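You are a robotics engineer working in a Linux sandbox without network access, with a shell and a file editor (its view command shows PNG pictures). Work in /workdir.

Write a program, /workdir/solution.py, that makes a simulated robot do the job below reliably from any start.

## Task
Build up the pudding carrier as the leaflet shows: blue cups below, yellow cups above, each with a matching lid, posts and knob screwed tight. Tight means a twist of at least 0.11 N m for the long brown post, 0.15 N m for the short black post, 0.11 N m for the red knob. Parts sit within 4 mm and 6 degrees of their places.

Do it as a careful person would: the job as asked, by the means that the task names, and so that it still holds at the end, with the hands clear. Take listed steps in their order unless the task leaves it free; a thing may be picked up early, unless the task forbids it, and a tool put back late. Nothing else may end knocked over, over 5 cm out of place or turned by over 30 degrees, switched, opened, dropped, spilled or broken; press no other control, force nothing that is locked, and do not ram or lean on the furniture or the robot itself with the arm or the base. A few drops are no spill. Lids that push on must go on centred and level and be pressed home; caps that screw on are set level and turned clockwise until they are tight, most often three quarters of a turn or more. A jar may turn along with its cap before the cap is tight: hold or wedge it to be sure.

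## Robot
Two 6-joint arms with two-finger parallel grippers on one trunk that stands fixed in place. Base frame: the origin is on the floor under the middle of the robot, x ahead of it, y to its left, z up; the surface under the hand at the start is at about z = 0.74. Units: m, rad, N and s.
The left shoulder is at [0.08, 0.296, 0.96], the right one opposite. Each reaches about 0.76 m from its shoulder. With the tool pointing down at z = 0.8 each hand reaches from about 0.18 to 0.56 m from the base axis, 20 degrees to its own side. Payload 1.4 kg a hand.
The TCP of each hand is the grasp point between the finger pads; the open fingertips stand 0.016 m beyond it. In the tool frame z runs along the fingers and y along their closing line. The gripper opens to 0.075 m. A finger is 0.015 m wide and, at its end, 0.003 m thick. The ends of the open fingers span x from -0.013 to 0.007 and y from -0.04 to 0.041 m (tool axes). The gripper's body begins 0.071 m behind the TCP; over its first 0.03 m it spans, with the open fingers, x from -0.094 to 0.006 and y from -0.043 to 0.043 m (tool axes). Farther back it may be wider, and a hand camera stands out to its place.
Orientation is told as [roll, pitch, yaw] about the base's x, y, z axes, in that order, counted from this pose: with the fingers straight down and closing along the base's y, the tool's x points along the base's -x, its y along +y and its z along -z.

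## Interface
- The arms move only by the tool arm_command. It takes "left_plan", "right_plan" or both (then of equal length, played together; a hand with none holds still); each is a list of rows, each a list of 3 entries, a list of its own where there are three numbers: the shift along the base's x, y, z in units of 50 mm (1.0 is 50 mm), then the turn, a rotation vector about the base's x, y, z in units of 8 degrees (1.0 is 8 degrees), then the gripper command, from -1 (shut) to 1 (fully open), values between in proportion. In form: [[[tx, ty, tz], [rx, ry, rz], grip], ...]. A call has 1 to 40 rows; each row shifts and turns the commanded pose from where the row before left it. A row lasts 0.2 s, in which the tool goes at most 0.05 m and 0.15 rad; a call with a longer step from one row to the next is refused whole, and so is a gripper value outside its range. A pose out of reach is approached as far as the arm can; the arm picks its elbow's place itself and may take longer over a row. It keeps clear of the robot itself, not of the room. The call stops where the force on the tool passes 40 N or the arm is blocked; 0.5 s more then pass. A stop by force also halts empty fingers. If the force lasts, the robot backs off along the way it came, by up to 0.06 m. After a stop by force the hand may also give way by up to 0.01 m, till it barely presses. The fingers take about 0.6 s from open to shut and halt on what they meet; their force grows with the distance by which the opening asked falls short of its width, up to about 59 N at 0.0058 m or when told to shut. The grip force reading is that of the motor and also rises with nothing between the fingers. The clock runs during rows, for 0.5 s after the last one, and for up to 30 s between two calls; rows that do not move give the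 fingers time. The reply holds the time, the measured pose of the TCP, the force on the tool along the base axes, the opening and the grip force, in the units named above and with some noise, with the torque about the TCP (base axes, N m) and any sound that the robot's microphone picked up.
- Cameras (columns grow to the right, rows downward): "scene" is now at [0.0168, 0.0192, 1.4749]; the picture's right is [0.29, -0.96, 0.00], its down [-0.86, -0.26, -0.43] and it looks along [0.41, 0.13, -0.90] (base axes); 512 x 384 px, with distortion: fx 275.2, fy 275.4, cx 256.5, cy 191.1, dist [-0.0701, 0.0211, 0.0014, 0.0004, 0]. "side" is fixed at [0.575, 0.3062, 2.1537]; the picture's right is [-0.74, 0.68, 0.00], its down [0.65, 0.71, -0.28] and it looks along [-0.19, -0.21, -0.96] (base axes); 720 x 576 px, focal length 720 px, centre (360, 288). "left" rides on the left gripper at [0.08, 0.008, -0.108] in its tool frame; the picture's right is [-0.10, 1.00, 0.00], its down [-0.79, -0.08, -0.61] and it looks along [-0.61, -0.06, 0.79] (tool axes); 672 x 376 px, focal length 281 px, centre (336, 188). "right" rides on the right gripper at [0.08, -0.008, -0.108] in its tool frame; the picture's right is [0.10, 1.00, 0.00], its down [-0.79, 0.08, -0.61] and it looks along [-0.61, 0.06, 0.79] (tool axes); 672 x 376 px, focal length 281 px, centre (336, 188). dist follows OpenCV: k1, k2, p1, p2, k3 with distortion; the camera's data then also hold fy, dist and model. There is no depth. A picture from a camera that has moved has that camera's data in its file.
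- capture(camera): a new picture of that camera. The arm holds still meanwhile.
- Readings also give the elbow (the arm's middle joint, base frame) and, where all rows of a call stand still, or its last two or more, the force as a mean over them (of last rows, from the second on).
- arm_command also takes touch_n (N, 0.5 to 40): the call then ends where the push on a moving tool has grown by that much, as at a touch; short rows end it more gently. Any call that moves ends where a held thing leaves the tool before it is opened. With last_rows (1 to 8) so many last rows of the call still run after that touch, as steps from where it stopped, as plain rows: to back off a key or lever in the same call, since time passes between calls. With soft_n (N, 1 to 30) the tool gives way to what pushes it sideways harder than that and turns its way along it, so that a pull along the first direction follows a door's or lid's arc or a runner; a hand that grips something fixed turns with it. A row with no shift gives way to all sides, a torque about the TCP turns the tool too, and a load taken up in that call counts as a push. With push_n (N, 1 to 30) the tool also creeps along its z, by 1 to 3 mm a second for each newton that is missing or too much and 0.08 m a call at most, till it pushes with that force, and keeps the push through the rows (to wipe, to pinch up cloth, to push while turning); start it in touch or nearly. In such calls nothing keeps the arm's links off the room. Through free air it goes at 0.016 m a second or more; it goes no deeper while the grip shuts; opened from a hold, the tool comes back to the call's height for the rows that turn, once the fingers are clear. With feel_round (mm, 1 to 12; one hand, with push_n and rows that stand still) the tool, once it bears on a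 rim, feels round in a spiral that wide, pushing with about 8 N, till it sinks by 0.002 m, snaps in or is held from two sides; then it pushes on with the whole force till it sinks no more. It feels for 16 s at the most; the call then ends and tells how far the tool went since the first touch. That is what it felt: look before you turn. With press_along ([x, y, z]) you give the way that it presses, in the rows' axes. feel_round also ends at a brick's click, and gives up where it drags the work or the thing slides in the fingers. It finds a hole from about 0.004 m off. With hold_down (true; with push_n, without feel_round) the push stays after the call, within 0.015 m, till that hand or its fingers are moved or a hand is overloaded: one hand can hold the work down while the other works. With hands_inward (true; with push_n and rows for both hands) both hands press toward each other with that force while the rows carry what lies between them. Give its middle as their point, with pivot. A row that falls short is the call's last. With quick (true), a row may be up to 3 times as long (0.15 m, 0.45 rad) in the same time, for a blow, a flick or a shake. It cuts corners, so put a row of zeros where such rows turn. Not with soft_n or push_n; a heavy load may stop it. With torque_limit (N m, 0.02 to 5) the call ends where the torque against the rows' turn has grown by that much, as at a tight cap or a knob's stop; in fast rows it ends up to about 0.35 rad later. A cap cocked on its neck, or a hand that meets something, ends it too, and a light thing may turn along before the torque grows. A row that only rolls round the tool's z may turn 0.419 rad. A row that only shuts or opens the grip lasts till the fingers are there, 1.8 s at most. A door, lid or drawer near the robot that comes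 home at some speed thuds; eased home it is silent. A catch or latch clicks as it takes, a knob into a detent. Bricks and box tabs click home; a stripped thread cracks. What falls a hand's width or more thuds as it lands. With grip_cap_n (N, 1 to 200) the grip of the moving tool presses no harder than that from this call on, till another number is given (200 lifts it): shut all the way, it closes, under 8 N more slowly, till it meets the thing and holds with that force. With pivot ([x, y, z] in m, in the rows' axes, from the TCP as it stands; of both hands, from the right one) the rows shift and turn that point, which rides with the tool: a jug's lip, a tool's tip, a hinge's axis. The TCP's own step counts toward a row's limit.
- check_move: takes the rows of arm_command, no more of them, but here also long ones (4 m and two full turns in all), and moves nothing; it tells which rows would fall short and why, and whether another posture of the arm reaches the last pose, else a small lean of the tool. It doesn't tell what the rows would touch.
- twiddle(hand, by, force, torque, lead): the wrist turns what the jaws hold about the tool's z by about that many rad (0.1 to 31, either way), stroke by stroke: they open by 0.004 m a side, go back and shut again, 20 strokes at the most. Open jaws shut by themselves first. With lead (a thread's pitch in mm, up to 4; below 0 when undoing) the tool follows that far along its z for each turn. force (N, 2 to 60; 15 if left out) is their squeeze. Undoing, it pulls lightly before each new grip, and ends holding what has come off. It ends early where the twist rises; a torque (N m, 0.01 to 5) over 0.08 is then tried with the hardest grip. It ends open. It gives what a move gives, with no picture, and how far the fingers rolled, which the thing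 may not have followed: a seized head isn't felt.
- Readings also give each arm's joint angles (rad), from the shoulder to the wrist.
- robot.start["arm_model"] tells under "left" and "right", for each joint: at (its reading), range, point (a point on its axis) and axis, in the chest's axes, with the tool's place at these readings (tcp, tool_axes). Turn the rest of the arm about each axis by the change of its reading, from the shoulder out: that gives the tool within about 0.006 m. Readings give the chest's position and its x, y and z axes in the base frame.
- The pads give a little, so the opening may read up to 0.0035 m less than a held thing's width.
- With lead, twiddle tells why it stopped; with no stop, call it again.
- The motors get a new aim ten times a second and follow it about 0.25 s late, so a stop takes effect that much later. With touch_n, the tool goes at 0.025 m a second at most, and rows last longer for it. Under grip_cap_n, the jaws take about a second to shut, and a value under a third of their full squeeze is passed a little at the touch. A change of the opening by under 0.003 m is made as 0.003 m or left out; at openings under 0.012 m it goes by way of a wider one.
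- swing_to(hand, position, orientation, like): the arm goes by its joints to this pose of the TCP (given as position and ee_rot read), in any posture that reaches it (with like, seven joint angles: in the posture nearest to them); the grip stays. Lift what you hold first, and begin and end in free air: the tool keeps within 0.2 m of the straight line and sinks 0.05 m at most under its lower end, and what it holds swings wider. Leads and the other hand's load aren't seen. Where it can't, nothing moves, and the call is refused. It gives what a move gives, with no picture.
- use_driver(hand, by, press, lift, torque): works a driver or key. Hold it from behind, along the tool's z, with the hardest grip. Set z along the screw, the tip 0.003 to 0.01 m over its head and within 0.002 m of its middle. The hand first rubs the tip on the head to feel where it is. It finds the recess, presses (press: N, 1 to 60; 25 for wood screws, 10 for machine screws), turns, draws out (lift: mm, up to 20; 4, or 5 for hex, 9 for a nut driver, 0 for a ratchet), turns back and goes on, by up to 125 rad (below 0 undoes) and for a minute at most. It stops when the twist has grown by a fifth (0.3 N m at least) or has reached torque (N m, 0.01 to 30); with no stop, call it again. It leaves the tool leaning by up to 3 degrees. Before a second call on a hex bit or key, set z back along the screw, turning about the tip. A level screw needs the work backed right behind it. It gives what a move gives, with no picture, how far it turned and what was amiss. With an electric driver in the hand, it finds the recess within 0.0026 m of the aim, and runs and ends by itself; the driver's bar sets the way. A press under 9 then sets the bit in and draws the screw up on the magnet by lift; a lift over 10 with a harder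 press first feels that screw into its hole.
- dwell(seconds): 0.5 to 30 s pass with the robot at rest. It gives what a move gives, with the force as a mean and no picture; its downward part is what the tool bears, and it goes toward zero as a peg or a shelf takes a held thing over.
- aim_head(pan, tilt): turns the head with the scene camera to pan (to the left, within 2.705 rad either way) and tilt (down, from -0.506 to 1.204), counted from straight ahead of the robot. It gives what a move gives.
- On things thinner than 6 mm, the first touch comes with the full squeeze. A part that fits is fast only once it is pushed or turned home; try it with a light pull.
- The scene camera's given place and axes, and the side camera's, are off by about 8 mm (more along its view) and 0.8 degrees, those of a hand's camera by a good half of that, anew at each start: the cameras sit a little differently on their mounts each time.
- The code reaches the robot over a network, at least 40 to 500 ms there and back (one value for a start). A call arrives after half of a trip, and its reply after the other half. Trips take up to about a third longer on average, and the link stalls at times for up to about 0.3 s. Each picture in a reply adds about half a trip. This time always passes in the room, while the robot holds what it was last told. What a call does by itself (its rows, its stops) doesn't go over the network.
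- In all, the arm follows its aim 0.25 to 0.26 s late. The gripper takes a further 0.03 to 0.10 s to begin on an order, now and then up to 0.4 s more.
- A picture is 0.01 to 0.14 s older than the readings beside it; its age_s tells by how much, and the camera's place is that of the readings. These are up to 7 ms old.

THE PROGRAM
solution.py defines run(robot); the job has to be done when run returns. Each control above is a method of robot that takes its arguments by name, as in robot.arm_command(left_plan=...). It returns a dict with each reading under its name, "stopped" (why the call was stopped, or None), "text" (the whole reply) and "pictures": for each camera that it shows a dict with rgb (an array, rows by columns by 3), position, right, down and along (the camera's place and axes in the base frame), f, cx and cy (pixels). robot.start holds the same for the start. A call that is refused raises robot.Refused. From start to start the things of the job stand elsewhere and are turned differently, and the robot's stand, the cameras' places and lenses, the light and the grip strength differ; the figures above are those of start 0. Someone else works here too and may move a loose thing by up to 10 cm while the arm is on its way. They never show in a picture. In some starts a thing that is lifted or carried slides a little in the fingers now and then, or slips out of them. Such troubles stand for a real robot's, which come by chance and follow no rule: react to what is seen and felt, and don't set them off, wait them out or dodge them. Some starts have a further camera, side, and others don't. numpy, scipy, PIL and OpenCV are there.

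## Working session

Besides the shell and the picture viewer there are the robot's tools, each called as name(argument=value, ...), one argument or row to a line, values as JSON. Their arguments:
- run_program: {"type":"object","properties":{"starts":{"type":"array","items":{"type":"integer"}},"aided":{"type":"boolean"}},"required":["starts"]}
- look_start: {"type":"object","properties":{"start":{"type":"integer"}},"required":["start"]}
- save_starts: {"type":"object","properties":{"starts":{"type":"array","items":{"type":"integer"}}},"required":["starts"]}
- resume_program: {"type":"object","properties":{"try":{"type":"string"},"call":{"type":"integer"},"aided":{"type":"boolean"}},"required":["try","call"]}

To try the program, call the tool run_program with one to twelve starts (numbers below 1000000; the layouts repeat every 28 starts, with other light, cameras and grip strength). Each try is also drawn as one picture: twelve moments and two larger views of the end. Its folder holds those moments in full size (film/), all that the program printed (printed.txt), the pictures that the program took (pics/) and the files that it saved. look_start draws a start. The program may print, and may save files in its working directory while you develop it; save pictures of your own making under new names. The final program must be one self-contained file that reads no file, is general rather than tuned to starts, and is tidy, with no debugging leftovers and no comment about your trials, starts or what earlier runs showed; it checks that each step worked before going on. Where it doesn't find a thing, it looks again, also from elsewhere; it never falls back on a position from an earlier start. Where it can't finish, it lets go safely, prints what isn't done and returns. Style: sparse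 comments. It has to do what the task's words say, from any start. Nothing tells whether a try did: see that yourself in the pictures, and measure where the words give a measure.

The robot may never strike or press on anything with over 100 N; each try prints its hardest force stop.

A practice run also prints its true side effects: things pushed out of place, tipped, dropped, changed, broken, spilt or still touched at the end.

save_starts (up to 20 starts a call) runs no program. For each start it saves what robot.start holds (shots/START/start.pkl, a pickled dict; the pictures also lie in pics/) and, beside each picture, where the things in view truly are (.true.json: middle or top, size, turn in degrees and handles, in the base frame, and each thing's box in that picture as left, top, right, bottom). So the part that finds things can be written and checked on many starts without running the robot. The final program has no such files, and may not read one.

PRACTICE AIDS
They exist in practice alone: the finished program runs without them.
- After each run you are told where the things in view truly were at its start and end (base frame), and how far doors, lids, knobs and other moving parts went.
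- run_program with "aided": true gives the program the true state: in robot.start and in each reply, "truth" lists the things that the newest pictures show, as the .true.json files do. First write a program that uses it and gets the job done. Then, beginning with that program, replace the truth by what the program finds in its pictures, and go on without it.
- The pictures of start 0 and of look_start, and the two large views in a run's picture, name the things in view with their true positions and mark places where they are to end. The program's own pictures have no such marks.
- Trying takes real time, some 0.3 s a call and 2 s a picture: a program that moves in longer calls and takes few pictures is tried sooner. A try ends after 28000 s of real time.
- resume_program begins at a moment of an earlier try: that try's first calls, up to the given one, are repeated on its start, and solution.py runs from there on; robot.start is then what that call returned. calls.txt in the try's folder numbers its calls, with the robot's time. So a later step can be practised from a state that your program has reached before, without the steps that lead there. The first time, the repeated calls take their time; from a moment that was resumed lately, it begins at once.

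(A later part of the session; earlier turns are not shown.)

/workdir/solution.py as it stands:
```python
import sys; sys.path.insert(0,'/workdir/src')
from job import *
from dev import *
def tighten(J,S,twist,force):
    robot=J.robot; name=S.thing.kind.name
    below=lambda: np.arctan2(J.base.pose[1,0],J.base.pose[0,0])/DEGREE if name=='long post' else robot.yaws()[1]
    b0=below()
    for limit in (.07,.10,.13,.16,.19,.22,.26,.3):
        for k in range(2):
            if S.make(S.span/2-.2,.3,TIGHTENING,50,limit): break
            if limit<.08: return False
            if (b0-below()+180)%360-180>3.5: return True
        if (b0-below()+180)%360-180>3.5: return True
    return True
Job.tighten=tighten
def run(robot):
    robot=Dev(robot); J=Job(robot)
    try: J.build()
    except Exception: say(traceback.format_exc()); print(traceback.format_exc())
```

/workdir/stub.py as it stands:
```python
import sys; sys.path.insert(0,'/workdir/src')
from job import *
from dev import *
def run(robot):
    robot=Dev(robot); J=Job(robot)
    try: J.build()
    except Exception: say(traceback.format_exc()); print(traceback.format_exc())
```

```bash
cd /workdir; cat src/world.py
```

```text
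from see import *

STAND = box((-0.2, 0.162), (-0.43, 0.43), (0.6, 0.865))
WORK_AREA = np.array([(0.14, -0.64, 0.72), (0.8, 0.64, 0.85)])
DEGREE = np.pi / 180

# How a joint's true angle differs from its reading (mrad, mean and spread): an offset, sag per N m,
# backlash by the last direction, wind-up per 10 mrad of lag, and a part that drifts as the arm moves.
BEND_MEAN = np.array([[0, 0, 0, -20, 0, 0], [0, 0.8, 0, 5.5, 10, 0], [-1, -0.1, -0.2, -0.3, -0.7, -0.5],
                      [-3, -0.4, -0.2, -0.1, -1, -0.3], [0] * 6]) / 1000
BEND_SPREAD = np.array([[20, 20, 20, 45, 30, 30], [0, 1.2, 1.5, 5, 6, 3], [1] * 6, [2, 1, 1, 1, 1, 1], [1, 1, 1, 1.5, 1.5, 1.5]]) / 1000


def spread_of(shift, turn):
    return np.diag(np.r_[np.ones(3) * shift, np.ones(3) * turn] ** 2)


def tilt_of(T):
    return np.arccos(np.clip(T[..., 2, 2], -1, 1))


class Node:
    """An estimated pose T, in the room or riding on a parent, with six slots in the filter's state."""

    def __init__(self, T, slot, parent=None):
        self.T, self.slot, self.parent = T, slot, parent

    @property
    def pose(self):
        return self.T if self.parent is None else self.parent.pose @ self.T

    def twists(self, size):
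        J = np.zeros((6, size)) if self.parent is None else self.parent.twists(size)
        J[:, self.slot] = adjoint(self.pose)
        return J


class Thing(Node):
    def __init__(self, kind, T, slot):
        super().__init__(T, slot)
        self.kind, self.shape = kind, kind.shape
        self.sightings, self.seen_at, self.settled, self.fit = 0, -1, False, None
        self.taken_from, self.held_width = None, None

    @property
    def placed(self):
        return isinstance(self.parent, Thing)

    @property
    def held(self):
        return isinstance(self.parent, ArmModel)

    @property
    def middle(self):
        return apply(self.pose, self.shape.middle)


class ArmModel:
    """Where an arm truly is, given its readings."""

    def __init__(self, hand, world):
        self.hand, self.bend, self.slot = hand, BEND_MEAN.copy(), world.allot(np.diag(BEND_SPREAD.ravel() ** 2))
        self.shoulder = pose(None, (0.06, 0.3 * SIDE[hand], SHOULDER_Z))
        self.root = Node(self.shoulder, world.allot(spread_of(0.006, 0.009)))
        self.camera = Node(camera_mount(hand), world.allot(spread_of([0.003, 0.003, 0.006], 0.006)), self)
        self.q, self.way, self.lag, self.width = None, np.zeros(6), np.zeros(6), 0.075

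    @property
    def placement(self):
        return self.root.T @ inv(self.shoulder)

    @property
    def pose(self):
        return self.tool

    def joints(self, T):
        """The readings at which the tool truly has the poses T, and the room to the joints' limits."""
        return ik(self.hand, inv(self.placement) @ T, self.error)

    def tools(self, q):
        return self.placement @ fk(self.hand, q + self.error)

    def refresh(self):
        self.load = np.array([np.ones(6), gravity_torques(self.hand, self.q), self.way, 100 * np.clip(self.lag, -0.02, 0.02), np.ones(6)])
        self.error = (self.bend * self.load).sum(0)
        points, axes, T = chain(self.hand, self.q + self.error)
        self.points, self.axes, self.tool = apply(self.placement, points), axes @ self.root.T[:3, :3].T, self.placement @ T

    def twists(self, size):
        J = self.root.twists(size)
        J[:, self.slot] = np.tile(np.c_[np.cross(self.points, self.axes), self.axes].T, len(self.load)) * self.load.ravel()
        return J

    def blocks(self):
        ends = apply(self.placement, link_ends(self.hand, self.q + self.error))
        links = [(Block(rod(a, b, r + 0.008)), np.eye(4)) for a, b, r in zip(ends, ends[1:], LINK_RADII)]
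        return hand_blocks(self.tool, self.width), links


class World:
    """One Kalman filter over the arms' errors, the cameras' mounts and the poses of all things."""

    def __init__(self):
        self.P, self.things, self.spare, self.lenses, self.clock = np.zeros((0, 0)), [], [], {}, 0
        self.arms = {hand: ArmModel(hand, self) for hand in SIDE}
        self.head, self.head_given = Node(np.eye(4), self.allot(spread_of(0.008, 0.012))), np.eye(4)

    def allot(self, spread):
        if self.spare:
            slot = self.spare.pop()
            self.P[slot], self.P[:, slot] = 0, 0
        else:
            slot = slice(len(self.P), len(self.P) + len(spread))
            self.P = np.pad(self.P, (0, len(spread)))
        self.P[slot, slot] = spread
        return slot

    def of(self, name):
        return [t for t in self.things if t.kind.name == name]

    def forget(self, thing):
        self.things.remove(thing)
        self.spare.append(thing.slot)

    def loosen(self, node, shift, turn):
        self.P[node.slot, node.slot] += spread_of(shift, turn)

    def reset(self, thing, T, spread):
        self.P[thing.slot], self.P[:, thing.slot] = 0, 0
        self.P[thing.slot, thing.slot] = spread
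        thing.T, thing.settled = T, False

    def spread(self, node, frame=None):
        """The covariance of a node's pose in its own axes, relative to another node or to the room."""
        A = self.relative(node, frame)
        return A @ self.P @ A.T

    def relative(self, node, frame):
        J = node.twists(len(self.P)) - (0 if frame is None else frame.twists(len(self.P)))
        return adjoint(inv(node.pose)) @ J

    def hand_over(self, thing, parent):
        """Lets a thing ride on an arm or on another thing, or with None stand in the room."""
        T, F = thing.pose, np.eye(len(self.P))
        F[thing.slot] = self.relative(thing, parent)
        self.P = F @ self.P @ F.T
        thing.parent, thing.T, thing.settled = parent, T if parent is None else inv(parent.pose) @ T, False

    def move_arm(self, hand, q, lag, width):
        arm = self.arms[hand]
        if arm.q is not None:
            step = q - arm.q
            arm.way = np.clip(arm.way + np.sign(step) * np.maximum(np.abs(step) - 0.002, 0) / 0.002, -1, 1)
            keep = np.exp(-np.linalg.norm(step) / 0.6 - np.minimum(np.abs(step), 0.02) * 2)
            drift = slice(arm.slot.stop - 6, arm.slot.stop)
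            arm.bend[-1] *= keep
            self.P[drift] *= keep[:, None]
            self.P[:, drift] *= keep
            self.P[drift, drift] += np.diag((1 - keep ** 2) * BEND_SPREAD[-1] ** 2)
        arm.q, arm.lag, arm.width = q, lag, width
        arm.refresh()

    def shift(self, dx):
        for arm in self.arms.values():
            arm.bend += dx[arm.slot].reshape(arm.bend.shape)
        for node in [self.head, *self.things, *(n for arm in self.arms.values() for n in (arm.root, arm.camera))]:
            node.T = nudged(node.T, dx[node.slot])
        for arm in self.arms.values():
            arm.refresh()

    def measure(self, node, frame, T, H, g=0, noise=0):
        """Takes in that node has the pose T in frame, with information H, pull g and an added covariance."""
        total = np.zeros(len(self.P))
        for _ in range(3):
            A = self.relative(node, frame)
            gain = self.P @ A.T @ np.linalg.inv(np.eye(6) + H @ (A @ self.P @ A.T + noise))
            expected = node.pose if frame is None else inv(frame.pose) @ node.pose
            step = gain @ (g + H @ (between(expected, T) + A @ total)) - total
            self.shift(step)
            total += step
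            if np.abs(step).max() < 0.004:
                break
        self.P -= gain @ H @ A @ self.P
        self.P = (self.P + self.P.T) / 2

    def pin(self, node, frame, T, spreads):
        """Takes in that node is at T in frame, as far as the six spreads tell; its turn about its own axis stays."""
        now = node.pose if frame is None else inv(frame.pose) @ node.pose
        turn = inv(T) @ now
        self.measure(node, frame, T @ pose(rot(2, np.arctan2(turn[1, 0], turn[0, 0]))), np.diag(np.power(spreads, -2.0)))

    def settle(self, thing):
        """A thing that stands nearly upright and nearly on the board or table does so exactly."""
        T, spread = thing.pose, np.sqrt(np.diag(self.spread(thing)))
        level = min((BOARD, TABLE), key=lambda z: abs(z - T[2, 3]))
        sure = spread[2] < 0.003 and spread[3:5].max() < 4 * DEGREE
        if sure and tilt_of(T) < 5 * DEGREE and abs(T[2, 3] - level) < 0.0035:
            self.pin(thing, None, pose(None, (*T[:2, 3], level)), [1, 1, 0.0006, 0.006, 0.006, 9])
            thing.settled = True

    def open_view(self, name, picture):
        if name not in self.lenses:
            self.lenses[name] = Lens(picture)
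        view = View(picture, self.lenses[name])
        if name in SIDE:
            arm = self.arms[name]
            view.camera = arm.camera
            if np.trace(self.P[arm.camera.slot, arm.camera.slot][:3, :3]) > 0.002 ** 2:
                self.find_mount(view, arm)
        else:
            view.camera, step = self.head, inv(self.head_given) @ given_camera(picture)
            self.head.T, self.head_given = self.head.T @ step, given_camera(picture)
            turn = np.linalg.norm(log_rot(step[:3, :3]))
            self.loosen(self.head, 0.0003 + 0.005 * min(turn, 1), 0.0005 + 0.008 * min(turn, 1))
        back = inv(view.camera.pose)
        view.add_cover([(Block(STAND), back)], 6)
        for hand, arm in self.arms.items():
            own, links = ([(block, back @ T) for block, T in blocks] for blocks in arm.blocks())
            if hand == name:
                view.add_cover(own[:len(FINGER_BLOCKS) + 2], 2)
            else:
                view.add_cover(own + links, 5)
        return view

    def find_mount(self, view, arm):
        """Measures how a camera sits on its hand from the outline of the fingers."""
        prior = inv(arm.camera.T)
        edges = view.finger_edges(arm.width, prior)
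        shifts = box(*(np.arange(-n, n + 1, 2) for n in (10, 10, 16))) / 1000
        uv, dark = view.lens.pixels(apply(prior, edges.X) + shifts[:, None]), cv2.GaussianBlur(view.planes[DARK], (0, 0), 1.5)
        step = np.clip(sample(dark, uv - 3 * edges.normal) - sample(dark, uv + 3 * edges.normal), -0.4, 0.4)
        fingers = Node(np.eye(4), slice(0, 0), arm)
        fingers.twists = arm.twists
        fit = view.fit(lambda T: view.finger_edges(arm.width, T), prior, self.spread(fingers, arm.camera), (6, 4, 3, 2, 2),
                       shifted(prior, shifts[step.mean(1).argmax()]))
        if fit and fit.share > 0.5:
            self.measure(fingers, arm.camera, fit.T, fit.H / 4, fit.g / 4, spread_of(0.0005, 0.002))

    def others(self, view, thing, T):
        """The other things that may overlap with one at T in the picture, as (shape, pose in the camera's frame)."""
        back, middle, out = inv(view.camera.pose), apply(T, thing.shape.middle), []
        for other in self.things:
            there = apply(back, other.middle)
            apart = np.arccos(np.clip(unit(middle) @ unit(there), -1, 1))
            if other is not thing and apart < 1.3 * (thing.shape.reach / np.linalg.norm(middle) + other.shape.reach / np.linalg.norm(there)) + 0.05:
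                out.append((other.shape, back @ other.pose))
        return out

    @staticmethod
    def view_noise(shape, T):
        """What a single view can't tell about a pose however many edges it shows, in the thing's own axes."""
        middle = apply(T, shape.middle)
        far, sight = np.linalg.norm(middle), unit(middle) @ T[:3, :3]
        noise = spread_of(0.0001 + 0.0009 * far, 0.0007 * far / shape.reach + 0.001)
        noise[:3, :3] += np.outer(sight, sight) * (0.002 * far + 0.0006 * far ** 2 / shape.reach) ** 2
        lever = adjoint(pose(None, shape.middle))
        return lever @ noise @ lever.T

    def attempt(self, view, thing, prior, spread, start=None):
        """Fits a thing in a view from a prior pose in the camera's frame; the fit gets a score from 0 to 1."""
        shape, T = thing.shape, prior if start is None else start
        far = max(np.linalg.norm(apply(T, shape.middle)), 0.05)
        doubt = view.lens.f[0] / far * np.sqrt(np.trace(spread[:3, :3]) + shape.reach ** 2 * np.trace(spread[3:5, 3:5]))
        size = view.lens.f[0] * shape.radius / far
        if start is None and doubt > 6:
            T = view.slide(shape, T, min(3 * doubt, 70))[0]
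        spans = [s for s in (12, 8, 5, 3) if s <= max(3, min(3 * doubt, 0.3 * size + 2))] + [2, 2]
        others = self.others(view, thing, T)
        fit = view.fit(lambda T: view.edges(shape, T, others), prior, spread + self.view_noise(shape, T), spans, T)
        if fit:
            fit.likeness = view.likeness(thing.kind, fit.T, others)
            fit.score, fit.size = 0.65 * fit.share + 0.35 * fit.likeness, size
        return fit

    def accept(self, view, thing, fit):
        self.measure(thing, view.camera, fit.T, fit.H / 3, fit.g / 3, self.view_noise(thing.shape, fit.T))
        if fit.size > 12 and fit.count > 25:
            thing.sightings, thing.seen_at, thing.fit = thing.sightings + 1, self.clock, fit
        if thing.parent is None and not (thing.settled or thing.kind.name == "base"):
            self.settle(thing)

    def showing(self, view, thing):
        """The share of a thing's outline that the view should show."""
        T = inv(view.camera.pose) @ thing.pose
        middle = apply(T, thing.shape.middle)
        if middle[2] < 0.03 or not view.lens.inside(view.lens.pixels(middle), -view.lens.f[0] * thing.shape.reach / middle[2]):
            return 0.0
        X = apply(T, thing.shape.contours(inv(T)[:3, 3], 0.006)[:, :3])
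        free = view.free(view.lens.pixels(X), X[:, 2]) & (X[:, 2] > 0.03)
        return (free & (cast_all(self.others(view, thing, T), X / np.maximum(X[:, 2:], 1e-3))[0] > X[:, 2] - 0.002)).mean()

    def track(self, view, thing):
        """Follows a known thing in a view. One that has plainly gone from its place is forgotten."""
        showing = self.showing(view, thing)
        if showing < (0.12 if thing.kind.folds else 0.3):
            return
        prior = inv(view.camera.pose) @ thing.pose
        spread = self.spread(thing, view.camera)
        fit = self.attempt(view, thing, prior, spread)
        score = fit.score if fit else 0
        if not (thing.sightings or thing.kind.folds or thing.parent):
            if fit and fit.size > 12 and showing > 0.55:
                view.doubtful.append((thing, score, fit.likeness))
            return
        if score < 0.72 and (fit is None or fit.size > 12):
            wide = spread_of([0.005, 0.005, 0], [0, 0, 8 * DEGREE]) if thing.kind.name == "base" else spread_of(0.005, 8 * DEGREE)
            second = self.attempt(view, thing, prior, spread + wide)
            if second and second.count > 25 and second.score > max(score + 0.12, 0.62):
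                self.P[thing.slot, thing.slot] += wide
                fit, score, thing.settled = second, second.score, False
        if score > 0.55:
            self.accept(view, thing, fit)
        elif showing > 0.55 and thing.parent is None and thing.kind.name != "base":
            view.doubtful.append((thing, score, view.likeness(thing.kind, prior, self.others(view, thing, prior))))

    def guesses(self, view, kind, uv):
        """The ways in which a thing may rest at a pixel, as (pose, spread)."""
        camera = view.camera.pose
        ray, out = camera[:3, :3] @ view.lens.rays(uv), []
        for rest in kind.rests:
            if rest == 0:
                ways = [(rot(2, a), BOARD - 0.003) for a in np.arange(4 if kind.folds else 1) * np.pi / 6]
                spread = spread_of([0.03, 0.03, 0.006], [0.05, 0.05, 0.3 * bool(kind.folds)])
            else:
                ways = [(rot(2, a) @ rot(1, rest), 0.748) for a in np.arange(12 if rest < 3 else 1) * np.pi / 6]
                spread = spread_of([0.03, 0.03, 0.006], [0.2, 0.2, 0])
            for R, level in ways:
                height = level - kind.shape.lowest(rest) + R[2] @ kind.shape.middle
                middle = camera[:3, 3] + ray * (height - camera[2, 3]) / ray[2]
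                T, S = pose(R, middle - R @ kind.shape.middle), spread.copy()
                S[:3, :3] = R.T @ S[:3, :3] @ R
                lever = adjoint(pose(None, kind.shape.middle))
                out.append((T, lever @ S @ lever.T, rest))
        return out

    def identify(self, view, kinds, uv, planes):
        """The best explanation of a patch of paint: (fit, thing, spread) or None."""
        back, tries = inv(view.camera.pose), []
        J = view.camera.twists(len(self.P))
        unsure = J @ self.P @ J.T
        for kind in kinds:
            ranked = []
            for T, spread, rest in self.guesses(view, kind, uv):
                span = view.lens.f[0] * kind.shape.reach / max(apply(back @ T, kind.shape.middle)[2], 0.05) * 0.7
                start, score = view.slide(kind.shape, back @ T, span, planes)
                ranked.append((score, rest, Thing(kind, T, None), spread, start))
            ranked.sort(key=lambda r: -r[0])
            tries += [r for r in ranked if r[1] == 0][:2] + [r for r in ranked if r[1] > 0][:4]
        best = None
        for _, rest, thing, spread, start in sorted(tries, key=lambda r: r[1] > 0):
            A = adjoint(inv(thing.T))
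            fit = self.attempt(view, thing, back @ thing.T, spread + A @ unsure @ A.T, start)
            if fit and fit.count > 14:
                there = view.camera.pose @ fit.T
                low = there[2, 3] + thing.shape.lowest(tilt_of(there))
                fit.rank = fit.score + 0.05 * np.log(fit.count) + 0.02 * (rest == 0) - 0.05 * (rest > 2)
                fit.rank -= 20 * max(abs(low - 0.747) - 0.018, 0) + 0.5 * max(abs(tilt_of(there) - rest) - 0.25, 0)
                if best is None or fit.rank > best[0].rank:
                    best = fit, thing, spread
                if fit.score > 0.9 and fit.size > 14:
                    break
        return best if best and best[0].score > 0.62 and best[0].likeness > 0.45 and best[0].rank > 0.78 else None

    def unexplained(self, view):
        """The pixels of the work area that show no known thing, and how many metres each spans."""
        camera = view.camera.pose
        rays = view.lens.grid @ camera[:3, :3].T.astype(np.float32)
        depth = (0.765 - camera[2, 3]) / np.minimum(rays[..., 2], -1e-3)
        spots = camera[:3, 3] + rays * depth[..., None]
        free = ((spots > WORK_AREA[0]) & (spots < WORK_AREA[1])).all(-1) & (view.cover > 8) & (depth < 1.1)
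        for thing in self.things:
            self.explain(view, thing, free)
        return free, depth / view.lens.f[0]

    @staticmethod
    def explain(view, thing, free):
        T = inv(view.camera.pose) @ thing.pose
        if apply(T, thing.shape.middle)[2] > 0.02:
            window, paint, empty = view.render(thing.shape, T, (), 4, 2)
            if empty.size:
                area = free[window[0].start:window[0].stop, window[1].start:window[1].stop]
                covered = cv2.dilate((~empty).astype(np.uint8), np.ones((3, 3))).repeat(2, 0).repeat(2, 1)
                area &= covered[:area.shape[0], :area.shape[1]] == 0

    def discover(self, view, kinds):
        free, scale = self.unexplained(view)
        for paint in dict.fromkeys(kind.paint for kind in kinds):
            group = [kind for kind in kinds if kind.paint == paint]
            radius = min(kind.shape.radius for kind in group)
            fresh, failures = free.copy(), 0
            while failures < 3 and fresh.any():
                size = max(int(radius / np.median(scale[fresh])), 2)
                mask = ((view.planes[paint] > 0.5) & fresh & free).astype(np.float32)
                dense = cv2.blur(cv2.blur(mask, (size + 1,) * 2), (size + 1,) * 2) * mask
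                y, x = np.unravel_index(dense.argmax(), dense.shape)
                if dense[y, x] < 0.25:
                    break
                planes = {p: np.where(free, plane, np.minimum(plane, 0.4)) for p, plane in view.planes.items()}
                found = self.identify(view, group, np.array([x, y], float), planes)
                if found and self.admit(view, *found):
                    self.explain(view, found[1], free)
                else:
                    failures += 1
                fresh &= np.hypot(*np.ogrid[-y:fresh.shape[0] - y, -x:fresh.shape[1] - x]) > (0.5 if found else 1.3) * size

    def admit(self, view, fit, thing, spread):
        middle = apply(view.camera.pose @ fit.T, thing.shape.middle)
        if box_distance(middle, *WORK_AREA) > 0 or any(t.shape.distance(apply(inv(t.pose), middle)) < 0.004 for t in self.things):
            return False
        if thing.kind.name == "base":
            thing.T, spread = pose(thing.T[:3, :3], (*thing.T[:2, 3], BOARD)), spread_of([0.03, 0.03, 1e-4], [1e-4, 1e-4, 0.3])
        thing.slot = self.allot(spread)
        self.things.append(thing)
        self.accept(view, thing, fit)
        return True

    def wanted(self):
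        """The kinds of which fewer things are known for sure than there are."""
        return [kind for kind in KINDS.values() if sum(t.sightings > 1 for t in self.of(kind.name)) < kind.count]

    def observe(self, name, picture, only=None):
        self.clock += 1
        view = self.open_view(name, picture)
        view.doubtful, eye = [], view.camera.pose[:3, 3]
        things = [t for t in self.things if only is None or t in only]
        for thing in sorted(things, key=lambda t: (t.kind.name != "base", not t.placed, np.linalg.norm(t.middle - eye) / t.shape.radius)):
            self.track(view, thing)
        for thing, score, likeness in view.doubtful:
            self.reconsider(view, thing, score, likeness)
        if only is None:
            self.discover(view, [kind for kind in self.wanted() if not (kind.folds and self.of(kind.name))])
        return view

    def reconsider(self, view, thing, score, likeness):
        """A thing doesn't look as expected: it lies another way, or it has gone."""
        self.things.remove(thing)
        kinds = [kind for kind in KINDS.values() if kind.paint == thing.kind.paint and kind.name != "base"]
        uv = view.lens.pixels(apply(inv(view.camera.pose), thing.middle))
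        free = self.unexplained(view)[0]
        planes = {p: np.where(free, plane, np.minimum(plane, 0.4)) for p, plane in view.planes.items()}
        found = self.identify(view, kinds, uv, planes)
        if (found and found[0].size > 12 and self.admit(view, *found)) or likeness < 0.1 or thing.sightings == 0 and score < 0.4:
            self.spare.append(thing.slot)
        else:
            self.things.append(thing)
```

```bash
cd /workdir; cat src/see.py src/dev.py src/devview.py src/devlog.py; cat t_p1.py
```

```text
from body import *


def soft(x):
    return 1 / (1 + np.exp(-np.clip(x, -30, 30)))


def paint_planes(rgb):
    """How well each pixel matches each paint, from 0 to 1."""
    log = np.log(cv2.GaussianBlur(rgb, (0, 0), 0.5) + 8)
    a, b, light = log[..., 0] - log[..., 1], log[..., 1] - log[..., 2], log.max(2)
    blue = soft(-(a + b + 0.1) / 0.07)
    grey, lit = soft((0.4 - a - b) / 0.07) * (1 - blue), soft((light - 4.15) / 0.1)
    yellowish, reddish = soft((0.3 + 0.25 * b - a) / 0.04), soft((0.42 * a - b) / 0.04)
    return {BLUE: blue, YELLOW: soft((b - 0.72) / 0.07) * yellowish, RED: soft((a - 0.55) / 0.06) * reddish,
            BROWN: soft((a - 0.55) / 0.04) * (1 - reddish) * (1 - yellowish),
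            WHITE: soft((0.45 - a - b) / 0.05) * (1 - blue) * soft((light - 4.5) / 0.1),
            PUDDING: soft((0.75 - a - b) / 0.07) * (1 - blue) * lit,
            BLACK: grey * (1 - lit), STEEL: grey * lit, DARK: (5.6 - light) * 0.8}


class Edges:
    """Points X on a model's edges, with their pixels, normals, weights and the paints on either side."""

    def __init__(self, X, uv, normal, depth, weight, paints, tag=None):
        self.X, self.uv, self.normal, self.depth, self.weight, self.paints, self.tag = X, uv, normal, depth, weight, paints, tag


class Fit:
    """A pose in the camera's frame with the information H and the pull g that the edges give about it."""

    def __init__(self, T, H, g, edges, miss):
        self.T, self.H, self.g, self.edges, self.miss = T, H, g, edges, miss
        hits = np.minimum(2 * edges.match, 1) * np.exp(-0.5 * (miss / 0.9) ** 2)
        self.count = edges.weight.sum()
        self.share = hits @ edges.weight / self.count


class View:
    def __init__(self, picture, lens):
        self.lens, self.rgb = lens, picture["rgb"].astype(np.float32)
        self.planes = paint_planes(self.rgb)
        self.cover = np.full(self.rgb.shape[:2], 9, np.float32)

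    def add_cover(self, blocks, grow):
        """Notes the depth of the robot's own parts, given as (block, pose in the camera's frame), grown by some pixels."""
        depth = np.full(self.cover[::2, ::2].shape, 9, np.float32)
        for block, T in blocks:
            X = apply(T, block.points)
            if X[:, 2].max() > 0.02:
                window = tuple(slice(s.start // 2, (s.stop + 1) // 2) for s in self.lens.window(X))
                rays = self.lens.grid[::2, ::2][window]
                if rays.size:
                    depth[window] = np.minimum(depth[window], block.cast(inv(T)[:3, 3], rays @ T[:3, :3].astype(np.float32)))
        depth = depth.repeat(2, 0).repeat(2, 1)[:self.cover.shape[0], :self.cover.shape[1]]
        self.cover = np.minimum(self.cover, cv2.erode(depth, cv2.getStructuringElement(cv2.MORPH_ELLIPSE, (2 * grow + 1,) * 2)))

    def free(self, uv, depth):
        return (sample(self.cover, uv, cv2.INTER_NEAREST) > depth) & self.lens.inside(uv, 1)

    def project(self, T, X, tangents):
        C = apply(T, X)
        uv = self.lens.pixels(C)
        run = self.lens.pixels(C + 1e-4 * tangents @ T[:3, :3].T) - uv
        weight = np.minimum(1, np.linalg.norm(run, axis=1) * C[:, 2] / (1e-4 * self.lens.f[0]))
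        return uv, unit(run)[:, ::-1] * [1, -1], C[:, 2], weight

    def edges(self, shape, T, others=()):
        step = 3 * max(apply(T, shape.middle)[2], 0.08) / self.lens.f[0]
        rows = shape.contours(inv(T)[:3, 3], step)
        seen = self.project(T, rows[:, :3], rows[:, 3:6])
        keep = (seen[2] > 0.03) & self.lens.inside(seen[0]) & self.free(seen[0], seen[2])
        rows, (uv, normal, depth, weight) = rows[keep], (a[keep] for a in seen)
        rays = self.lens.rays(np.r_[uv - 0.6 * normal, uv + 0.6 * normal])
        hit, paints, owner = (a.reshape(2, -1) for a in cast_all([(shape, T), *others], rays))
        plain = paints[0] == paints[1]
        keep = (hit.min(0) > depth - 0.004) & ((owner == 0) & (hit < depth + 0.008)).any(0)
        keep &= ~plain | (paints[0] != NOTHING) & (hit.max(0) > hit.min(0) + 0.005)
        weight = weight * np.where(plain | np.isin(paints, (NOTHING, STEEL, WHITE)).all(0), 0.4, 1)
        return Edges(rows[keep, :3], uv[keep], normal[keep], depth[keep], weight[keep], paints[:, keep], rows[keep, 6])

    def finger_edges(self, width, T):
        X, tangents, inward = finger_outline(width)
        uv, normal, depth, weight = self.project(T, X, tangents)
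        normal *= -np.sign(((self.lens.pixels(apply(T, X + 1e-4 * inward)) - uv) * normal).sum(1))[:, None]
        return Edges(X, uv, normal, 0 * depth, weight, np.outer([DARK, NOTHING], np.ones(len(X), int)))

    def search(self, edges, span):
        """Finds for each point the edge in the picture that has the right paints, within span pixels."""
        steps = np.arange(-span - 3, span + 3.1, 0.5)
        points = edges.uv[:, None] + steps[:, None] * edges.normal[:, None]
        level, plain = np.zeros(points.shape[:2], np.float32), edges.paints[0] == edges.paints[1]
        for paint in set(np.unique(edges.paints)) - {NOTHING} | {DARK}:
            sign = (edges.paints[0] == paint).astype(np.float32) - (edges.paints[1] == paint) + 2.5 * (plain & (paint == DARK))
            if sign.any():
                level[sign != 0] += sign[sign != 0, None] * sample(self.planes[paint], points[sign != 0])
        fall = cv2.filter2D(level, -1, np.array([[1, 1, 1, 0, -1, -1, -1]], np.float32) / 3) * self.free(points, edges.depth[:, None])
        fall[plain] = np.abs(fall[plain])
        best = ((fall + 0.05) * np.exp(-0.5 * (steps / (span + 0.5)) ** 2) * (np.abs(steps) <= span)).argmax(1)
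        offset, fine = steps[best], np.arange(-2.5, 2.6, 0.5)
        for _ in range(2):
            strip = sample(self.rgb, edges.uv[:, None] + (offset[:, None] + fine)[..., None] * edges.normal[:, None])
            contrast = strip[:, 8] - strip[:, 2]
            slope = np.maximum(np.einsum("nsc,nc->ns", strip[:, 2:] - strip[:, :-2], unit(contrast)), 0)
            slope = slope ** 2 * np.exp(-0.5 * (fine[1:-1] / 1.3) ** 2)
            offset = offset + slope @ fine[1:-1] / (slope.sum(1) + 1e-6)
        edges.found = edges.uv + offset[:, None] * edges.normal
        edges.match = np.clip((fall[np.arange(len(best)), best] - 0.1) / 0.3, 0, 1)
        edges.trust = np.maximum(edges.match, 0.3 * (span <= 2)) * np.clip(np.linalg.norm(contrast, axis=1) / 20, 0, 1)

    def misses(self, edges, T):
        C = apply(T, edges.X)
        g = edges.normal * self.lens.f / C[:, 2:]
        g = np.c_[g, -(g * C[:, :2]).sum(1) / C[:, 2]] @ T[:3, :3]
        return ((edges.found - self.lens.pixels(C)) * edges.normal).sum(1), np.c_[g, np.cross(edges.X, g)]

    def fit(self, outline, prior, spread, spans, T=None):
        """The likeliest pose of a model whose edges outline(T) gives, from a prior pose with covariance spread."""
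        T = prior if T is None else T
        for span in spans:
            edges = outline(T)
            if edges.weight.sum() < 6:
                return None
            self.search(edges, span)
            for last in (False, False, True):
                miss, J = self.misses(edges, T)
                w = edges.trust * edges.weight / ((1 + (miss / (0.3 * span + 0.2)) ** 2) * (0.5 + span / 6)) ** 2
                H, g = J.T @ (w[:, None] * J), J.T @ (w * miss)
                if not last:
                    T = nudged(prior, spread @ np.linalg.solve(np.eye(6) + H @ spread, g + H @ between(prior, T)))
        return Fit(T, H, g, edges, miss)

    def render(self, shape, T, others=(), margin=0, stride=1):
        """The window round a thing, the paints that show of it there, and where nothing else is expected."""
        corners = apply(T, box((-shape.radius, shape.radius), (-shape.radius, shape.radius), (0, shape.height)))
        window = tuple(slice(s.start, s.stop, stride) for s in self.lens.window(corners, margin))
        rays = self.lens.grid[window]
        depth, paint, owner = (a.reshape(rays.shape[:2]) for a in cast_all([(shape, T), *others], rays.reshape(-1, 3)))
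        own = (owner == 0) & (depth < self.cover[window])
        return window, paint * own, (owner < 0) & (self.cover[window] > 8)

    def likeness(self, kind, T, others):
        """The share of a thing's pixels that have its paints, less the same paint spilling round it."""
        pixels = self.lens.f[0] * kind.shape.radius / max(apply(T, kind.shape.middle)[2], 0.05)
        window, paint, empty = self.render(kind.shape, T, others, 8, int(pixels / 14) + 1)
        if (paint > 0).sum() < 12:
            return 0.0
        paints = [p for p in np.unique(paint) if p not in (NOTHING, STEEL)] or [kind.paint]
        weights = np.array([min((paint == p).sum(), 30) + 1 for p in paints])
        shares = [self.planes[p][window][paint == p].sum() / max((paint == p).sum(), 1) for p in paints]
        match = np.exp(np.log(np.add(shares, 0.01)) @ weights / weights.sum())
        near, far = (cv2.dilate((paint > 0).astype(np.uint8), np.ones((k, k))) > 0 for k in (3, 9))
        band = far & ~near & empty
        spill, paper = (self.planes[p][window][band].sum() / (band.sum() + 10) for p in (kind.paint, WHITE))
        return match - 0.7 * spill - 3 * max(paper - 0.55, 0)

    def slide(self, shape, T, span, planes=None):
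        """Shifts a thing in the picture by up to span pixels to where its paints fit best; gives pose and score."""
        middle = apply(T, shape.middle)
        stride = int(self.lens.f[0] * shape.reach / max(middle[2], 0.05) / 18) + 1
        uv = self.lens.pixels(apply(T, box((-shape.radius, shape.radius), (-shape.radius, shape.radius), (0, shape.height))))
        low, high = np.maximum(uv.min(0) - 2 * stride, -span), np.minimum(uv.max(0) + 2 * stride, self.lens.size + span)
        if (high < low + 3 * stride).any():
            return T, 0.0
        n = int(np.ceil(span / stride))
        grid = np.stack(np.meshgrid(*(np.arange(a - n * stride, b + n * stride, stride) for a, b in zip(low, high))), -1)
        inner = grid[n:-n, n:-n]
        paint = cast_all([(shape, T)], self.lens.rays(inner.reshape(-1, 2)))[1].reshape(inner.shape[:2])
        free, score, total = self.free(grid, middle[2]), np.zeros((2 * n + 1,) * 2), 1e-9
        for p in set(np.unique(paint)) - {NOTHING, STEEL}:
            weight = 0.3 if p in (WHITE, PUDDING) else 1
            seen = (sample((planes or self.planes)[p], grid) - 0.4) * free
            score += weight * cv2.matchTemplate(seen, cv2.GaussianBlur((paint == p).astype(np.float32), (0, 0), 0.8), cv2.TM_CCORR)
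            total += weight * (paint == p).sum()
        y, x = np.unravel_index(score.argmax(), score.shape)
        target = self.lens.rays(self.lens.pixels(middle) + stride * np.array([x - n, y - n]))
        return pose(exp_rot(np.cross(unit(middle), unit(target)))) @ T, score.max() * (stride * middle[2] / self.lens.f[0]) ** 2
import os, json, traceback
from devview import *
import devview
class Dev(Logged):
    t=0
    def __init__(s,robot):
        super().__init__(robot); devview.CLOCK[0]=s; os.makedirs('o',exist_ok=True); s.truth=None
    def put(s,name,kw,rep):
        s.t=rep.get('time_s',s.t); s.truth=rep.get('truth') or getattr(s,'truth',None); super().put(name,kw,rep)
    def drawn(s,W,view):
        cv2.imwrite('o/%04d.jpg'%s.n,overlay(W,view),[cv2.IMWRITE_JPEG_QUALITY,88])
    def checkpoint(s,job,tag=''):
        job.robot=None
        for d in job.drives.values(): d.robot=None
        P=job.planner; keep=P.grips,P.skins; P.grips=P.skins=None; L=job.world.lenses; job.world.lenses={}
        pickle.dump(job,open('cp_%04d.pkl'%s.n,'wb')); P.grips,P.skins=keep; job.world.lenses=L
        s.attach(job); say('checkpoint',tag)
    def attach(s,job):
        job.robot=s
        for d in job.drives.values(): d.robot=s
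    def restore(s,run,n):
        job=pickle.load(open('/workdir/runs/%s/cp_%04d.pkl'%(run,n),'rb')); s.n=n; s.attach(job)
        P=type(job.planner)(job.world); job.planner.grips,job.planner.skins=P.grips,P.skins
        for t in job.world.things: t.kind=KINDS[t.kind.name]; t.shape=t.kind.shape
        return job
    def report(s,W):
        if s.truth:
            out,extra=compare(W,s.truth)
            say('truth:',' '.join('%s %s'%(n[:2]+n.split()[-1][:1],'MISSING' if d is None else '(%.0f %.0f %.0f %.0f)%d'%(*d,tl,b.sightings)) for n,d,tl,t,b in out),'extra',[(t.kind.name,t.middle.round(2).tolist(),t.sightings) for t in extra])
    def yaws(s):
        return [next((int(t['yaw']) for t in s.truth or [] if k in t['name']),None) for k in ('long','tier','short','knob')]
    def stroke(s,J,S,limit,reached,stopped,reply):
        h=S.drive.hand; b=J.base.pose; tier=[t for t in J.world.of('tier') if t.placed]
        say('  stroke %.2f %5.1f %4.0f %s Tz %.2f F %.0f'%(limit,reached/DEGREE,S.turned/DEGREE,'trip' if stopped and 'torque' in stopped else stopped,reply[h+'_torque'][2],reply[h+'_grip_force']),s.yaws(),'z %.1f'%(S.thing.T[2,3]*1000),'base',(b[:2,3]-J.planner.home[:2])*1000,'%.1f'%(np.arctan2(b[1,0],b[0,0])/DEGREE),*['tier %.1f'%((between(b,t.pose)[5]/DEGREE+60)%120-60) for t in tier])
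from world import *
from devlog import *
def overlay(W,view,s=1,gamma=.7,things=None):
    im=cv2.resize((255*(view.rgb[...,::-1]/255)**gamma).astype(np.uint8),None,fx=s,fy=s,interpolation=cv2.INTER_CUBIC)
    c=cv2.resize((view.cover<8).astype(np.uint8),im.shape[1::-1],interpolation=cv2.INTER_NEAREST); im[(c!=cv2.erode(c,np.ones((2,2))))]=(255,255,0)
    back=inv(view.camera.pose)
    for t in things or W.things:
        T=back@t.pose
        if apply(T,t.shape.middle)[2]<.03: continue
        e=view.edges(t.shape,T,W.others(view,t,T))
        for u in e.uv:
            x,y=np.round((u+.5)*s-.5).astype(int); im[y:y+1+(s>1.5),x:x+1+(s>1.5)]=(0,255,0) if t.seen_at==W.clock else (255,0,255)
    return im[::-1,::-1].copy() if view.rgb.shape[1]==672 else im
NAMES={'blue cup lid':'blue lid','yellow cup lid':'yellow lid','blue pudding cup':'blue cup','yellow pudding cup':'yellow cup','long brown post':'long post','short black post':'short post','red knob':'knob','upper tier':'tier'}
def compare(W,truth):
    out=[];used=set()
    for t in truth:
        n=NAMES.get(t['name']); c=np.array(t['centre']); L=W.of(n)
        b=min(L,key=lambda x:np.linalg.norm(x.middle-c)) if L else None
        if b is None or np.linalg.norm(b.middle-c)>.04: out.append((n,None,None,t,None)); continue
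        used.add(b); out.append((n,(b.middle-c)*1000,np.degrees(tilt_of(b.pose))-t['tilt'],t,b))
    return out,[t for t in W.things if t not in used and t.kind.name!='base']
def feed(W,rep,cmd=None):
    for h in SIDE:
        q=ik(h,read_pose(rep,h))[0]; lag=ik(h,cmd[h])[0]-q if cmd and h in cmd else np.zeros(6)
        W.move_arm(h,q,lag,rep[h+'_grip_width'])
CLOCK=[None]
def say(*a):
    def f(x):
        if isinstance(x,np.ndarray): return np.array2string(x,precision=3 if np.abs(x).max()<2 and x.size==3 else 1,suppress_small=True,max_line_width=200)
        if isinstance(x,(float,np.floating)): return '%.2f'%x
        return str(x)
    r=CLOCK[0]
    with open('dev.txt','a') as o: print(('%d|%.0f'%(r.n,r.t) if r else ''),*map(f,a),file=o)
import pickle, time, cv2, numpy as np
class Logged:
    def __init__(s, robot):
        s.r=robot; s.start=robot.start; s.Refused=robot.Refused; s.f=open('log.pkl','wb'); s.n=0
        s.put('start',{},robot.start)
    def put(s,name,kw,rep):
        d=dict(rep)
        d['pictures']={c:{**p,'rgb':cv2.imencode('.png',p['rgb'])[1]} for c,p in rep.get('pictures',{}).items()}
        pickle.dump((name,kw,d),s.f); s.f.flush()
    def note(s,tag,**kw):
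        pickle.dump(('note:'+tag,kw,{}),s.f); s.f.flush()
    def __getattr__(s,name):
        def f(**kw):
            s.n+=1
            rep=getattr(s.r,name)(**kw); s.put(name,kw,rep); return rep
        return f
def readlog(path):
    if not path.endswith('.pkl'): path+='/log.pkl'
    out=[]
    with open(path,'rb') as f:
        while True:
            try: out.append(pickle.load(f))
            except EOFError: break
    return out
def pic(p):
    return {**p,'rgb':cv2.imdecode(p['rgb'],1)} if p['rgb'].ndim<3 else p
import sys; sys.path.insert(0,'src')
from plan import *; from devview import *; from lib0 import load
import time
np.set_printoptions(precision=2,suppress=True,linewidth=200)
LAY=pickle.load(open('v/layouts.pkl','rb'))
def build(s):
    d,truth=load(s); b,L=LAY[s]
    W=World(); feed(W,d)
    def add(n,T): t=Thing(KINDS[n],T,W.allot(np.eye(6)*1e-8)); W.things.append(t); return t
    add('base',pose(None,(*b,BOARD)))
    for n,T in L:
        T=shifted(T,UP*max(0,TABLE-T[2,3]-KINDS[n].shape.lowest(tilt_of(T)))); add(n,T)
    return W,b
def steps_of(b):
    rings=[pose(None,(*(b+c/1000),0)) for c in RING_CENTRES]; tz=0.767+.072
    steps=[('long post',pose(None,(*b,0.767)))]+[('blue cup',shifted(r,0.767*UP)) for r in rings[::-1]]+[('blue lid',shifted(r,(0.767+.036)*UP)) for r in rings[::-1]]+[('tier',pose(None,(*b,tz)))]
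    return steps+[('yellow cup',shifted(r,(tz+.003)*UP)) for r in rings[::-1]]+[('yellow lid',shifted(r,(tz+.039)*UP)) for r in rings[::-1]]+[('short post',pose(None,(*b,tz+.02))),('knob',pose(None,(*b,tz+.084)))]
def desc(t): return '%s(%.2f,%.2f t%.0f)'%(t.kind.name,*t.middle[:2],np.degrees(tilt_of(t.T)))
if __name__=='__main__':
  P=None
  for s in map(int,sys.argv[1:]):
    W,b=build(s); t0=time.time(); P=P or Planner(W); P.world=W; res=[]; S=steps_of(b); done=[W.things[0]]
    for t in W.things[1:]:
        k=max(i for i,(n,g) in enumerate(S) if n==t.kind.name); later=W.things+[Thing(KINDS[n],g,None) for n,g in S[:k]]
        with P.imagining(later): c=P.taking_cost(t)
        if c>3.5:
            now=P.taking_cost(t)
            if now+.5<c or not np.isfinite(c):
                leg=P.route(t,S[k][1],later); res.append('STAGE %s %.1f/%.1f leg %.1f;'%(desc(t),c,now,leg.cost))
                if leg: t.T=leg.end
    for n,g in S:
        t=min([t for t in W.of(n) if t not in done],key=P.taking_cost); out=desc(t); show=False
        for i in range(4):
            leg=P.route(t,g)
            if not leg: out+=' NONE'; show=True; break
            out+=' %.1f%s'%(leg.cost,leg.hand[0]); show|=leg.cost>4.5
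            if leg.end is g: break
            t.T=leg.end; out+='>t%.0f'%np.degrees(tilt_of(t.T))
        if show: res.append(out+';')
        t.T=g; done.append(t)
    print(s,b,'%.0fs'%(time.time()-t0),' '.join(res),flush=True)
```

```bash
cd /workdir; cat src/kin.py; grep -n "^def \|^class \|    def " src/geo.py; ls runs | tail -30; df -h . | tail -1; nproc
```

```text
import contextlib
import itertools

import numpy as np
import cv2
from scipy.spatial.transform import Rotation

SIDE = {"left": 1.0, "right": -1.0}
UP = np.array([0.0, 0.0, 1.0])
TOOL_DOWN = np.diag([-1.0, 1.0, -1.0])
SHOULDER_Z, SHOULDER_OUT = 0.96, 0.02
UPPER_ARM, FOREARM, ELBOW_BEND, WRIST = 0.264, 0.2522, 0.2402, 0.074
TCP_OFFSET = np.array([0.044, 0.0, 0.1663])
Q_LOW = np.array([-2.5, -1.536, 0.2402, -1.536, -1.536, -2.059])
Q_HIGH = np.array([2.5, 2.059, 3.054, 1.536, 1.536, 2.059])


def other_than(hand):
    return "left" if hand == "right" else "right"


def unit(v):
    v = np.asarray(v, float)
    return v / np.maximum(np.linalg.norm(v, axis=-1, keepdims=True), 1e-12)


def rot(axis, angle):
    angle = np.asarray(angle, float)
    c, s = np.cos(angle), np.sin(angle)
    i, j = (axis + 1) % 3, (axis + 2) % 3
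    R = np.zeros(angle.shape + (3, 3))
    R[..., axis, axis] = 1
    R[..., i, i], R[..., j, j], R[..., j, i], R[..., i, j] = c, c, s, -s
    return R


def exp_rot(w):
    return cv2.Rodrigues(np.asarray(w, float))[0]


def log_rot(R):
    return Rotation.from_matrix(R).as_rotvec()


def pose(R=None, p=(0, 0, 0)):
    R = np.eye(3) if R is None else np.asarray(R)
    T = np.zeros(np.broadcast_shapes(R.shape[:-2], np.shape(p)[:-1]) + (4, 4))
    T[..., :3, :3], T[..., :3, 3], T[..., 3, 3] = R, p, 1
    return T


def inv(T):
    R = np.swapaxes(T[..., :3, :3], -1, -2)
    return pose(R, -np.einsum("...ij,...j->...i", R, T[..., :3, 3]))


def apply(T, X):
    return np.asarray(X) @ np.swapaxes(T[..., :3, :3], -1, -2) + (T[..., None, :3, 3] if T.ndim > 2 else T[:3, 3])


def shifted(T, d):
    T = T.copy()
    T[..., :3, 3] += d
    return T


def nudged(T, d):
    """T moved by the shift d[:3] and the turn d[3:], both in its own axes."""
    return T @ pose(exp_rot(d[3:]), d[:3])


def between(A, B):
    D = inv(A) @ B
    return np.r_[D[:3, 3], log_rot(D[:3, :3])]


def adjoint(T):
    R = T[:3, :3]
    return np.block([[R, np.cross(T[:3, 3], R.T).T], [np.zeros((3, 3)), R]])


def rigid(columns, p):
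    U, _, V = np.linalg.svd(np.transpose(columns))
    return pose(U @ V, p)


def chain(hand, q):
    """Joint points, joint axes and tool pose for joint angles q (..., 6)."""
    q = np.asarray(q, float)
    Z = rot(2, q[..., 0])
    out, across = Z[..., 0], Z[..., 1]

    def link(angle):
        return np.sin(angle)[..., None] * out + np.cos(angle)[..., None] * UP

    pitch = q[..., 1] + q[..., 2] + q[..., 3]
    root = np.array([0.06, 0.3 * SIDE[hand], SHOULDER_Z]) + 0 * out
    shoulder = root + SHOULDER_OUT * out
    elbow = shoulder + UPPER_ARM * link(q[..., 1])
    wrist = elbow + FOREARM * link(q[..., 1] + q[..., 2] - ELBOW_BEND)
    cross = wrist + WRIST * link(pitch)
    A = Z @ rot(1, pitch - np.pi)
    B = A @ rot(0, q[..., 4])
    R = B @ rot(2, q[..., 5]) @ TOOL_DOWN
    points = np.stack([root, shoulder, elbow, wrist, cross, cross], -2)
    axes = np.stack([Z[..., 2], across, across, across, A[..., 0], B[..., 2]], -2)
    return points, axes, pose(R, cross + R @ TCP_OFFSET)


def fk(hand, q):
    return chain(hand, q)[2]


def jacobian(hand, q):
    points, axes, T = chain(hand, q)
    return np.swapaxes(np.concatenate([np.cross(axes, T[..., None, :3, 3] - points), axes], -1), -1, -2)


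def ik(hand, T, error=0):
    """Joint readings for tool poses T and the least room (rad) to a joint limit; below 0 is out of reach."""
    R = T[..., :3, :3]
    cross = T[..., :3, 3] - R @ TCP_OFFSET - np.array([0.06, 0.3 * SIDE[hand], SHOULDER_Z])
    q1 = np.arctan2(cross[..., 1], cross[..., 0])
    M = rot(2, -q1) @ R @ TOOL_DOWN
    q5 = -np.arcsin(np.clip(M[..., 1, 2], -1, 1))
    pitch = np.arctan2(M[..., 0, 2], M[..., 2, 2]) + np.pi
    q6 = np.arctan2(M[..., 1, 0], M[..., 1, 1])
    r = np.hypot(cross[..., 0], cross[..., 1]) - SHOULDER_OUT - WRIST * np.sin(pitch)
    z = cross[..., 2] - WRIST * np.cos(pitch)
    c = (r * r + z * z - UPPER_ARM ** 2 - FOREARM ** 2) / (2 * UPPER_ARM * FOREARM)
    bend = np.arccos(np.clip(c, -1, 1))
    q2 = np.arctan2(r, z) - np.arctan2(FOREARM * np.sin(bend), UPPER_ARM + FOREARM * np.cos(bend))
    q = np.stack([q1, q2, bend + ELBOW_BEND, pitch - q2 - bend - ELBOW_BEND, q5, q6], -1) - error
    return q, room_of(q) - np.maximum(c - 1, 0)


def bend_of(q):
    return q[..., 2] - ELBOW_BEND


def drawn_in(q, bend):
    """The readings q with the wrist drawn toward the shoulder till the elbow has at least that bend."""
    return q + np.maximum(bend - bend_of(q), 0)[..., None] * (0, -0.49, 1, -0.51, 0, 0)


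def room_of(q):
    return np.minimum(q - Q_LOW, Q_HIGH - q).min(-1)


def within_limits(q, room):
    return np.clip(q, Q_LOW + room, Q_HIGH - room)


def read_pose(reply, hand):
    R = Rotation.from_euler("xyz", reply[hand + "_ee_rot"]).as_matrix() @ TOOL_DOWN
    return pose(R, reply[hand + "_position"])


def offset(A, B):
    """The shift and turn from pose A to pose B, in the room's axes."""
    return np.r_[(B - A)[:3, 3], log_rot(B[:3, :3] @ A[:3, :3].T)]


def read_joints(reply, hand):
    """The joint readings, which are coarse, refined by the tool's pose."""
    side, rounding = SIDE[hand], np.repeat([0.00005, 0.0003], 3)
    q = (np.delete(reply[hand + "_joint angles"], 2) - (0, 0, 0, 0, np.pi / 2, 0)) * (-side, 1, 1, 1, side, side)
    J = jacobian(hand, q) / rounding[:, None]
    return q + np.linalg.solve(J.T @ J + np.eye(6) / 0.0006 ** 2, J.T @ (offset(fk(hand, q), read_pose(reply, hand)) / rounding))


def line(A, B, count):
    turn = log_rot(B[:3, :3] @ A[:3, :3].T)
    return np.array([pose(exp_rot(turn * t) @ A[:3, :3], A[:3, 3] + (B - A)[:3, 3] * t) for t in np.linspace(0, 1, count)])


def swung(T, point, angles):
    """T turned about the upright through a point."""
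    return pose(None, point) @ pose(rot(2, angles)) @ shifted(T, -np.asarray(point))


def backed(T, distance):
    return T @ pose(None, (0, 0, -distance))


def tool_pose(p, yaw=0.0, tilt=0.0):
    """Fingers level; tilt above 0 points them toward the heading yaw, with the camera underneath."""
    return pose(rot(2, yaw) @ rot(1, -np.asarray(tilt, float)) @ TOOL_DOWN, p)
8:class Shape:
13:    def __init__(self, *solids):
32:    def lowest(self, tilt):
36:    def distance(self, X):
53:    def skin(self, step):
63:    def cast(self, eye, rays):
83:    def contours(self, eye, step):
110:class Block:
113:    def __init__(self, points):
117:    def cast(self, eye, rays):
125:def box(*spans):
129:def rod(a, b, radius):
137:def box_distance(X, low, high):
142:class Lens:
143:    def __init__(self, picture):
150:    def warp(self, p):
157:    def pixels(self, X):
161:    def rays(self, uv):
167:    def inside(self, uv, margin=3):
170:    def window(self, X, margin=1):
177:def given_camera(picture):
181:def cast_all(items, rays):
197:def sample(image, uv, how=cv2.INTER_LINEAR):
005_start0
006_start0
006_start2
007_start0
008_start2
008_start5
009_start0
009_start2
010_start2
011_start2
012_start0
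012_start2
013_start0
014_start0
014_start18
015_start0
016_start0
017_start0
017_start15
017_start18
017_start2
018_start15
019_start0
019_start12
019_start15
019_start18
019_start20
019_start25
019_start6
019_start9
/dev/vda        252G  5.2G   77G   7% /
2
```

```bash
cd /workdir; cp stub.py solution.py; for s in 0 6 9 12 15 18 20 25; do echo "== $s"; grep -n "SETBACK" runs/019_start$s/dev.txt | cut -c1-150; done; cat m.py
```

```text
== 0
77:277|480 SETBACK the blue lid can't be gripped where it lies
78:277|480 SETBACK the blue lid can't be gripped where it lies
79:277|480 SETBACK the blue lid can't be gripped where it lies
80:277|480 SETBACK the blue lid can't be gripped where it lies
81:277|480 SETBACK the blue lid can't be gripped where it lies
82:277|480 SETBACK the blue lid can't be gripped where it lies
83:277|480 SETBACK the blue lid can't be gripped where it lies
84:277|480 SETBACK the blue lid can't be gripped where it lies
== 6
178:540|991 SETBACK the grip missed the short post
180:551|1008 SETBACK the grip missed the short post
182:554|1012 SETBACK the left arm stopped: left hand out of reach, approached as far as the arm can
184:563|1026 SETBACK the grip missed the short post
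186:574|1043 SETBACK the grip missed the short post
188:577|1047 SETBACK the left arm stopped: left hand out of reach, approached as far as the arm can
190:587|1063 SETBACK the grip missed the short post
192:598|1079 SETBACK the grip missed the short post
== 9
198:673|1192 SETBACK the grip missed the knob
200:679|1198 SETBACK the right arm stopped: right hand out of reach, approached as far as the arm can
== 12
== 15
24:123|226 SETBACK the blue cup can't be set down as it is held
88:271|456 SETBACK the blue lid doesn't sit in its place
99:296|497 SETBACK the blue lid doesn't sit in its place
119:343|565 SETBACK the tier doesn't sit in its place
130:368|599 SETBACK the tier doesn't sit in its place
141:391|630 SETBACK the tier doesn't sit in its place
152:414|660 SETBACK the tier doesn't sit in its place
163:440|694 SETBACK the tier doesn't sit in its place
== 18
160:495|759 SETBACK the left arm can't reach that far
162:497|762 SETBACK the left arm stopped: left hand out of reach, approached as far as the arm can
164:501|766 SETBACK the left arm can't reach that far
166:510|779 SETBACK the grip missed the short post
168:517|787 SETBACK the left arm can't reach that far
== 20
87:305|583 SETBACK the right arm stopped: stopped in row 6 (right hand): the held thing left the tool; the commanded pose is now the measured one
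169:514|908 SETBACK the grip missed the short post
== 25
118:387|768 SETBACK the left arm stopped: stopped in row 12 (left hand): the held thing left the tool; the commanded pose is now the measured one
131:420|816 SETBACK the left arm stopped: stopped in row 5 (left hand): the held thing left the tool; the commanded pose is now the measured one
141:494|944 SETBACK no yellow cup is to be seen
143:494|944 SETBACK the yellow lid can't be gripped where it lies
145:494|944 SETBACK the yellow lid can't be gripped where it lies
147:494|944 SETBACK the yellow lid can't be gripped where it lies
149:494|944 SETBACK the yellow lid can't be gripped where it lies
151:494|944 SETBACK the yellow lid can't be gripped where it lies
import sys,cv2,numpy as np
# m.py run cols scale n n n ... -> v/m.png montage of overlays
run,cols,sc=sys.argv[1],int(sys.argv[2]),float(sys.argv[3]); ims=[]
for n in sys.argv[4:]:
    r=run
    if ':' in n: r,n=n.split(':')
    im=cv2.imread('runs/%s/o/%04d.jpg'%(r,int(n))); im=cv2.resize(im,(int(672*sc),int(376*sc)),interpolation=cv2.INTER_AREA if sc<1 else cv2.INTER_CUBIC); cv2.putText(im,n,(4,16),0,.55,(255,255,255),2); ims.append(im)
while len(ims)%cols: ims.append(0*ims[0])
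cv2.imwrite('v/m.png',np.vstack([np.hstack(ims[i:i+cols]) for i in range(0,len(ims),cols)]))
```

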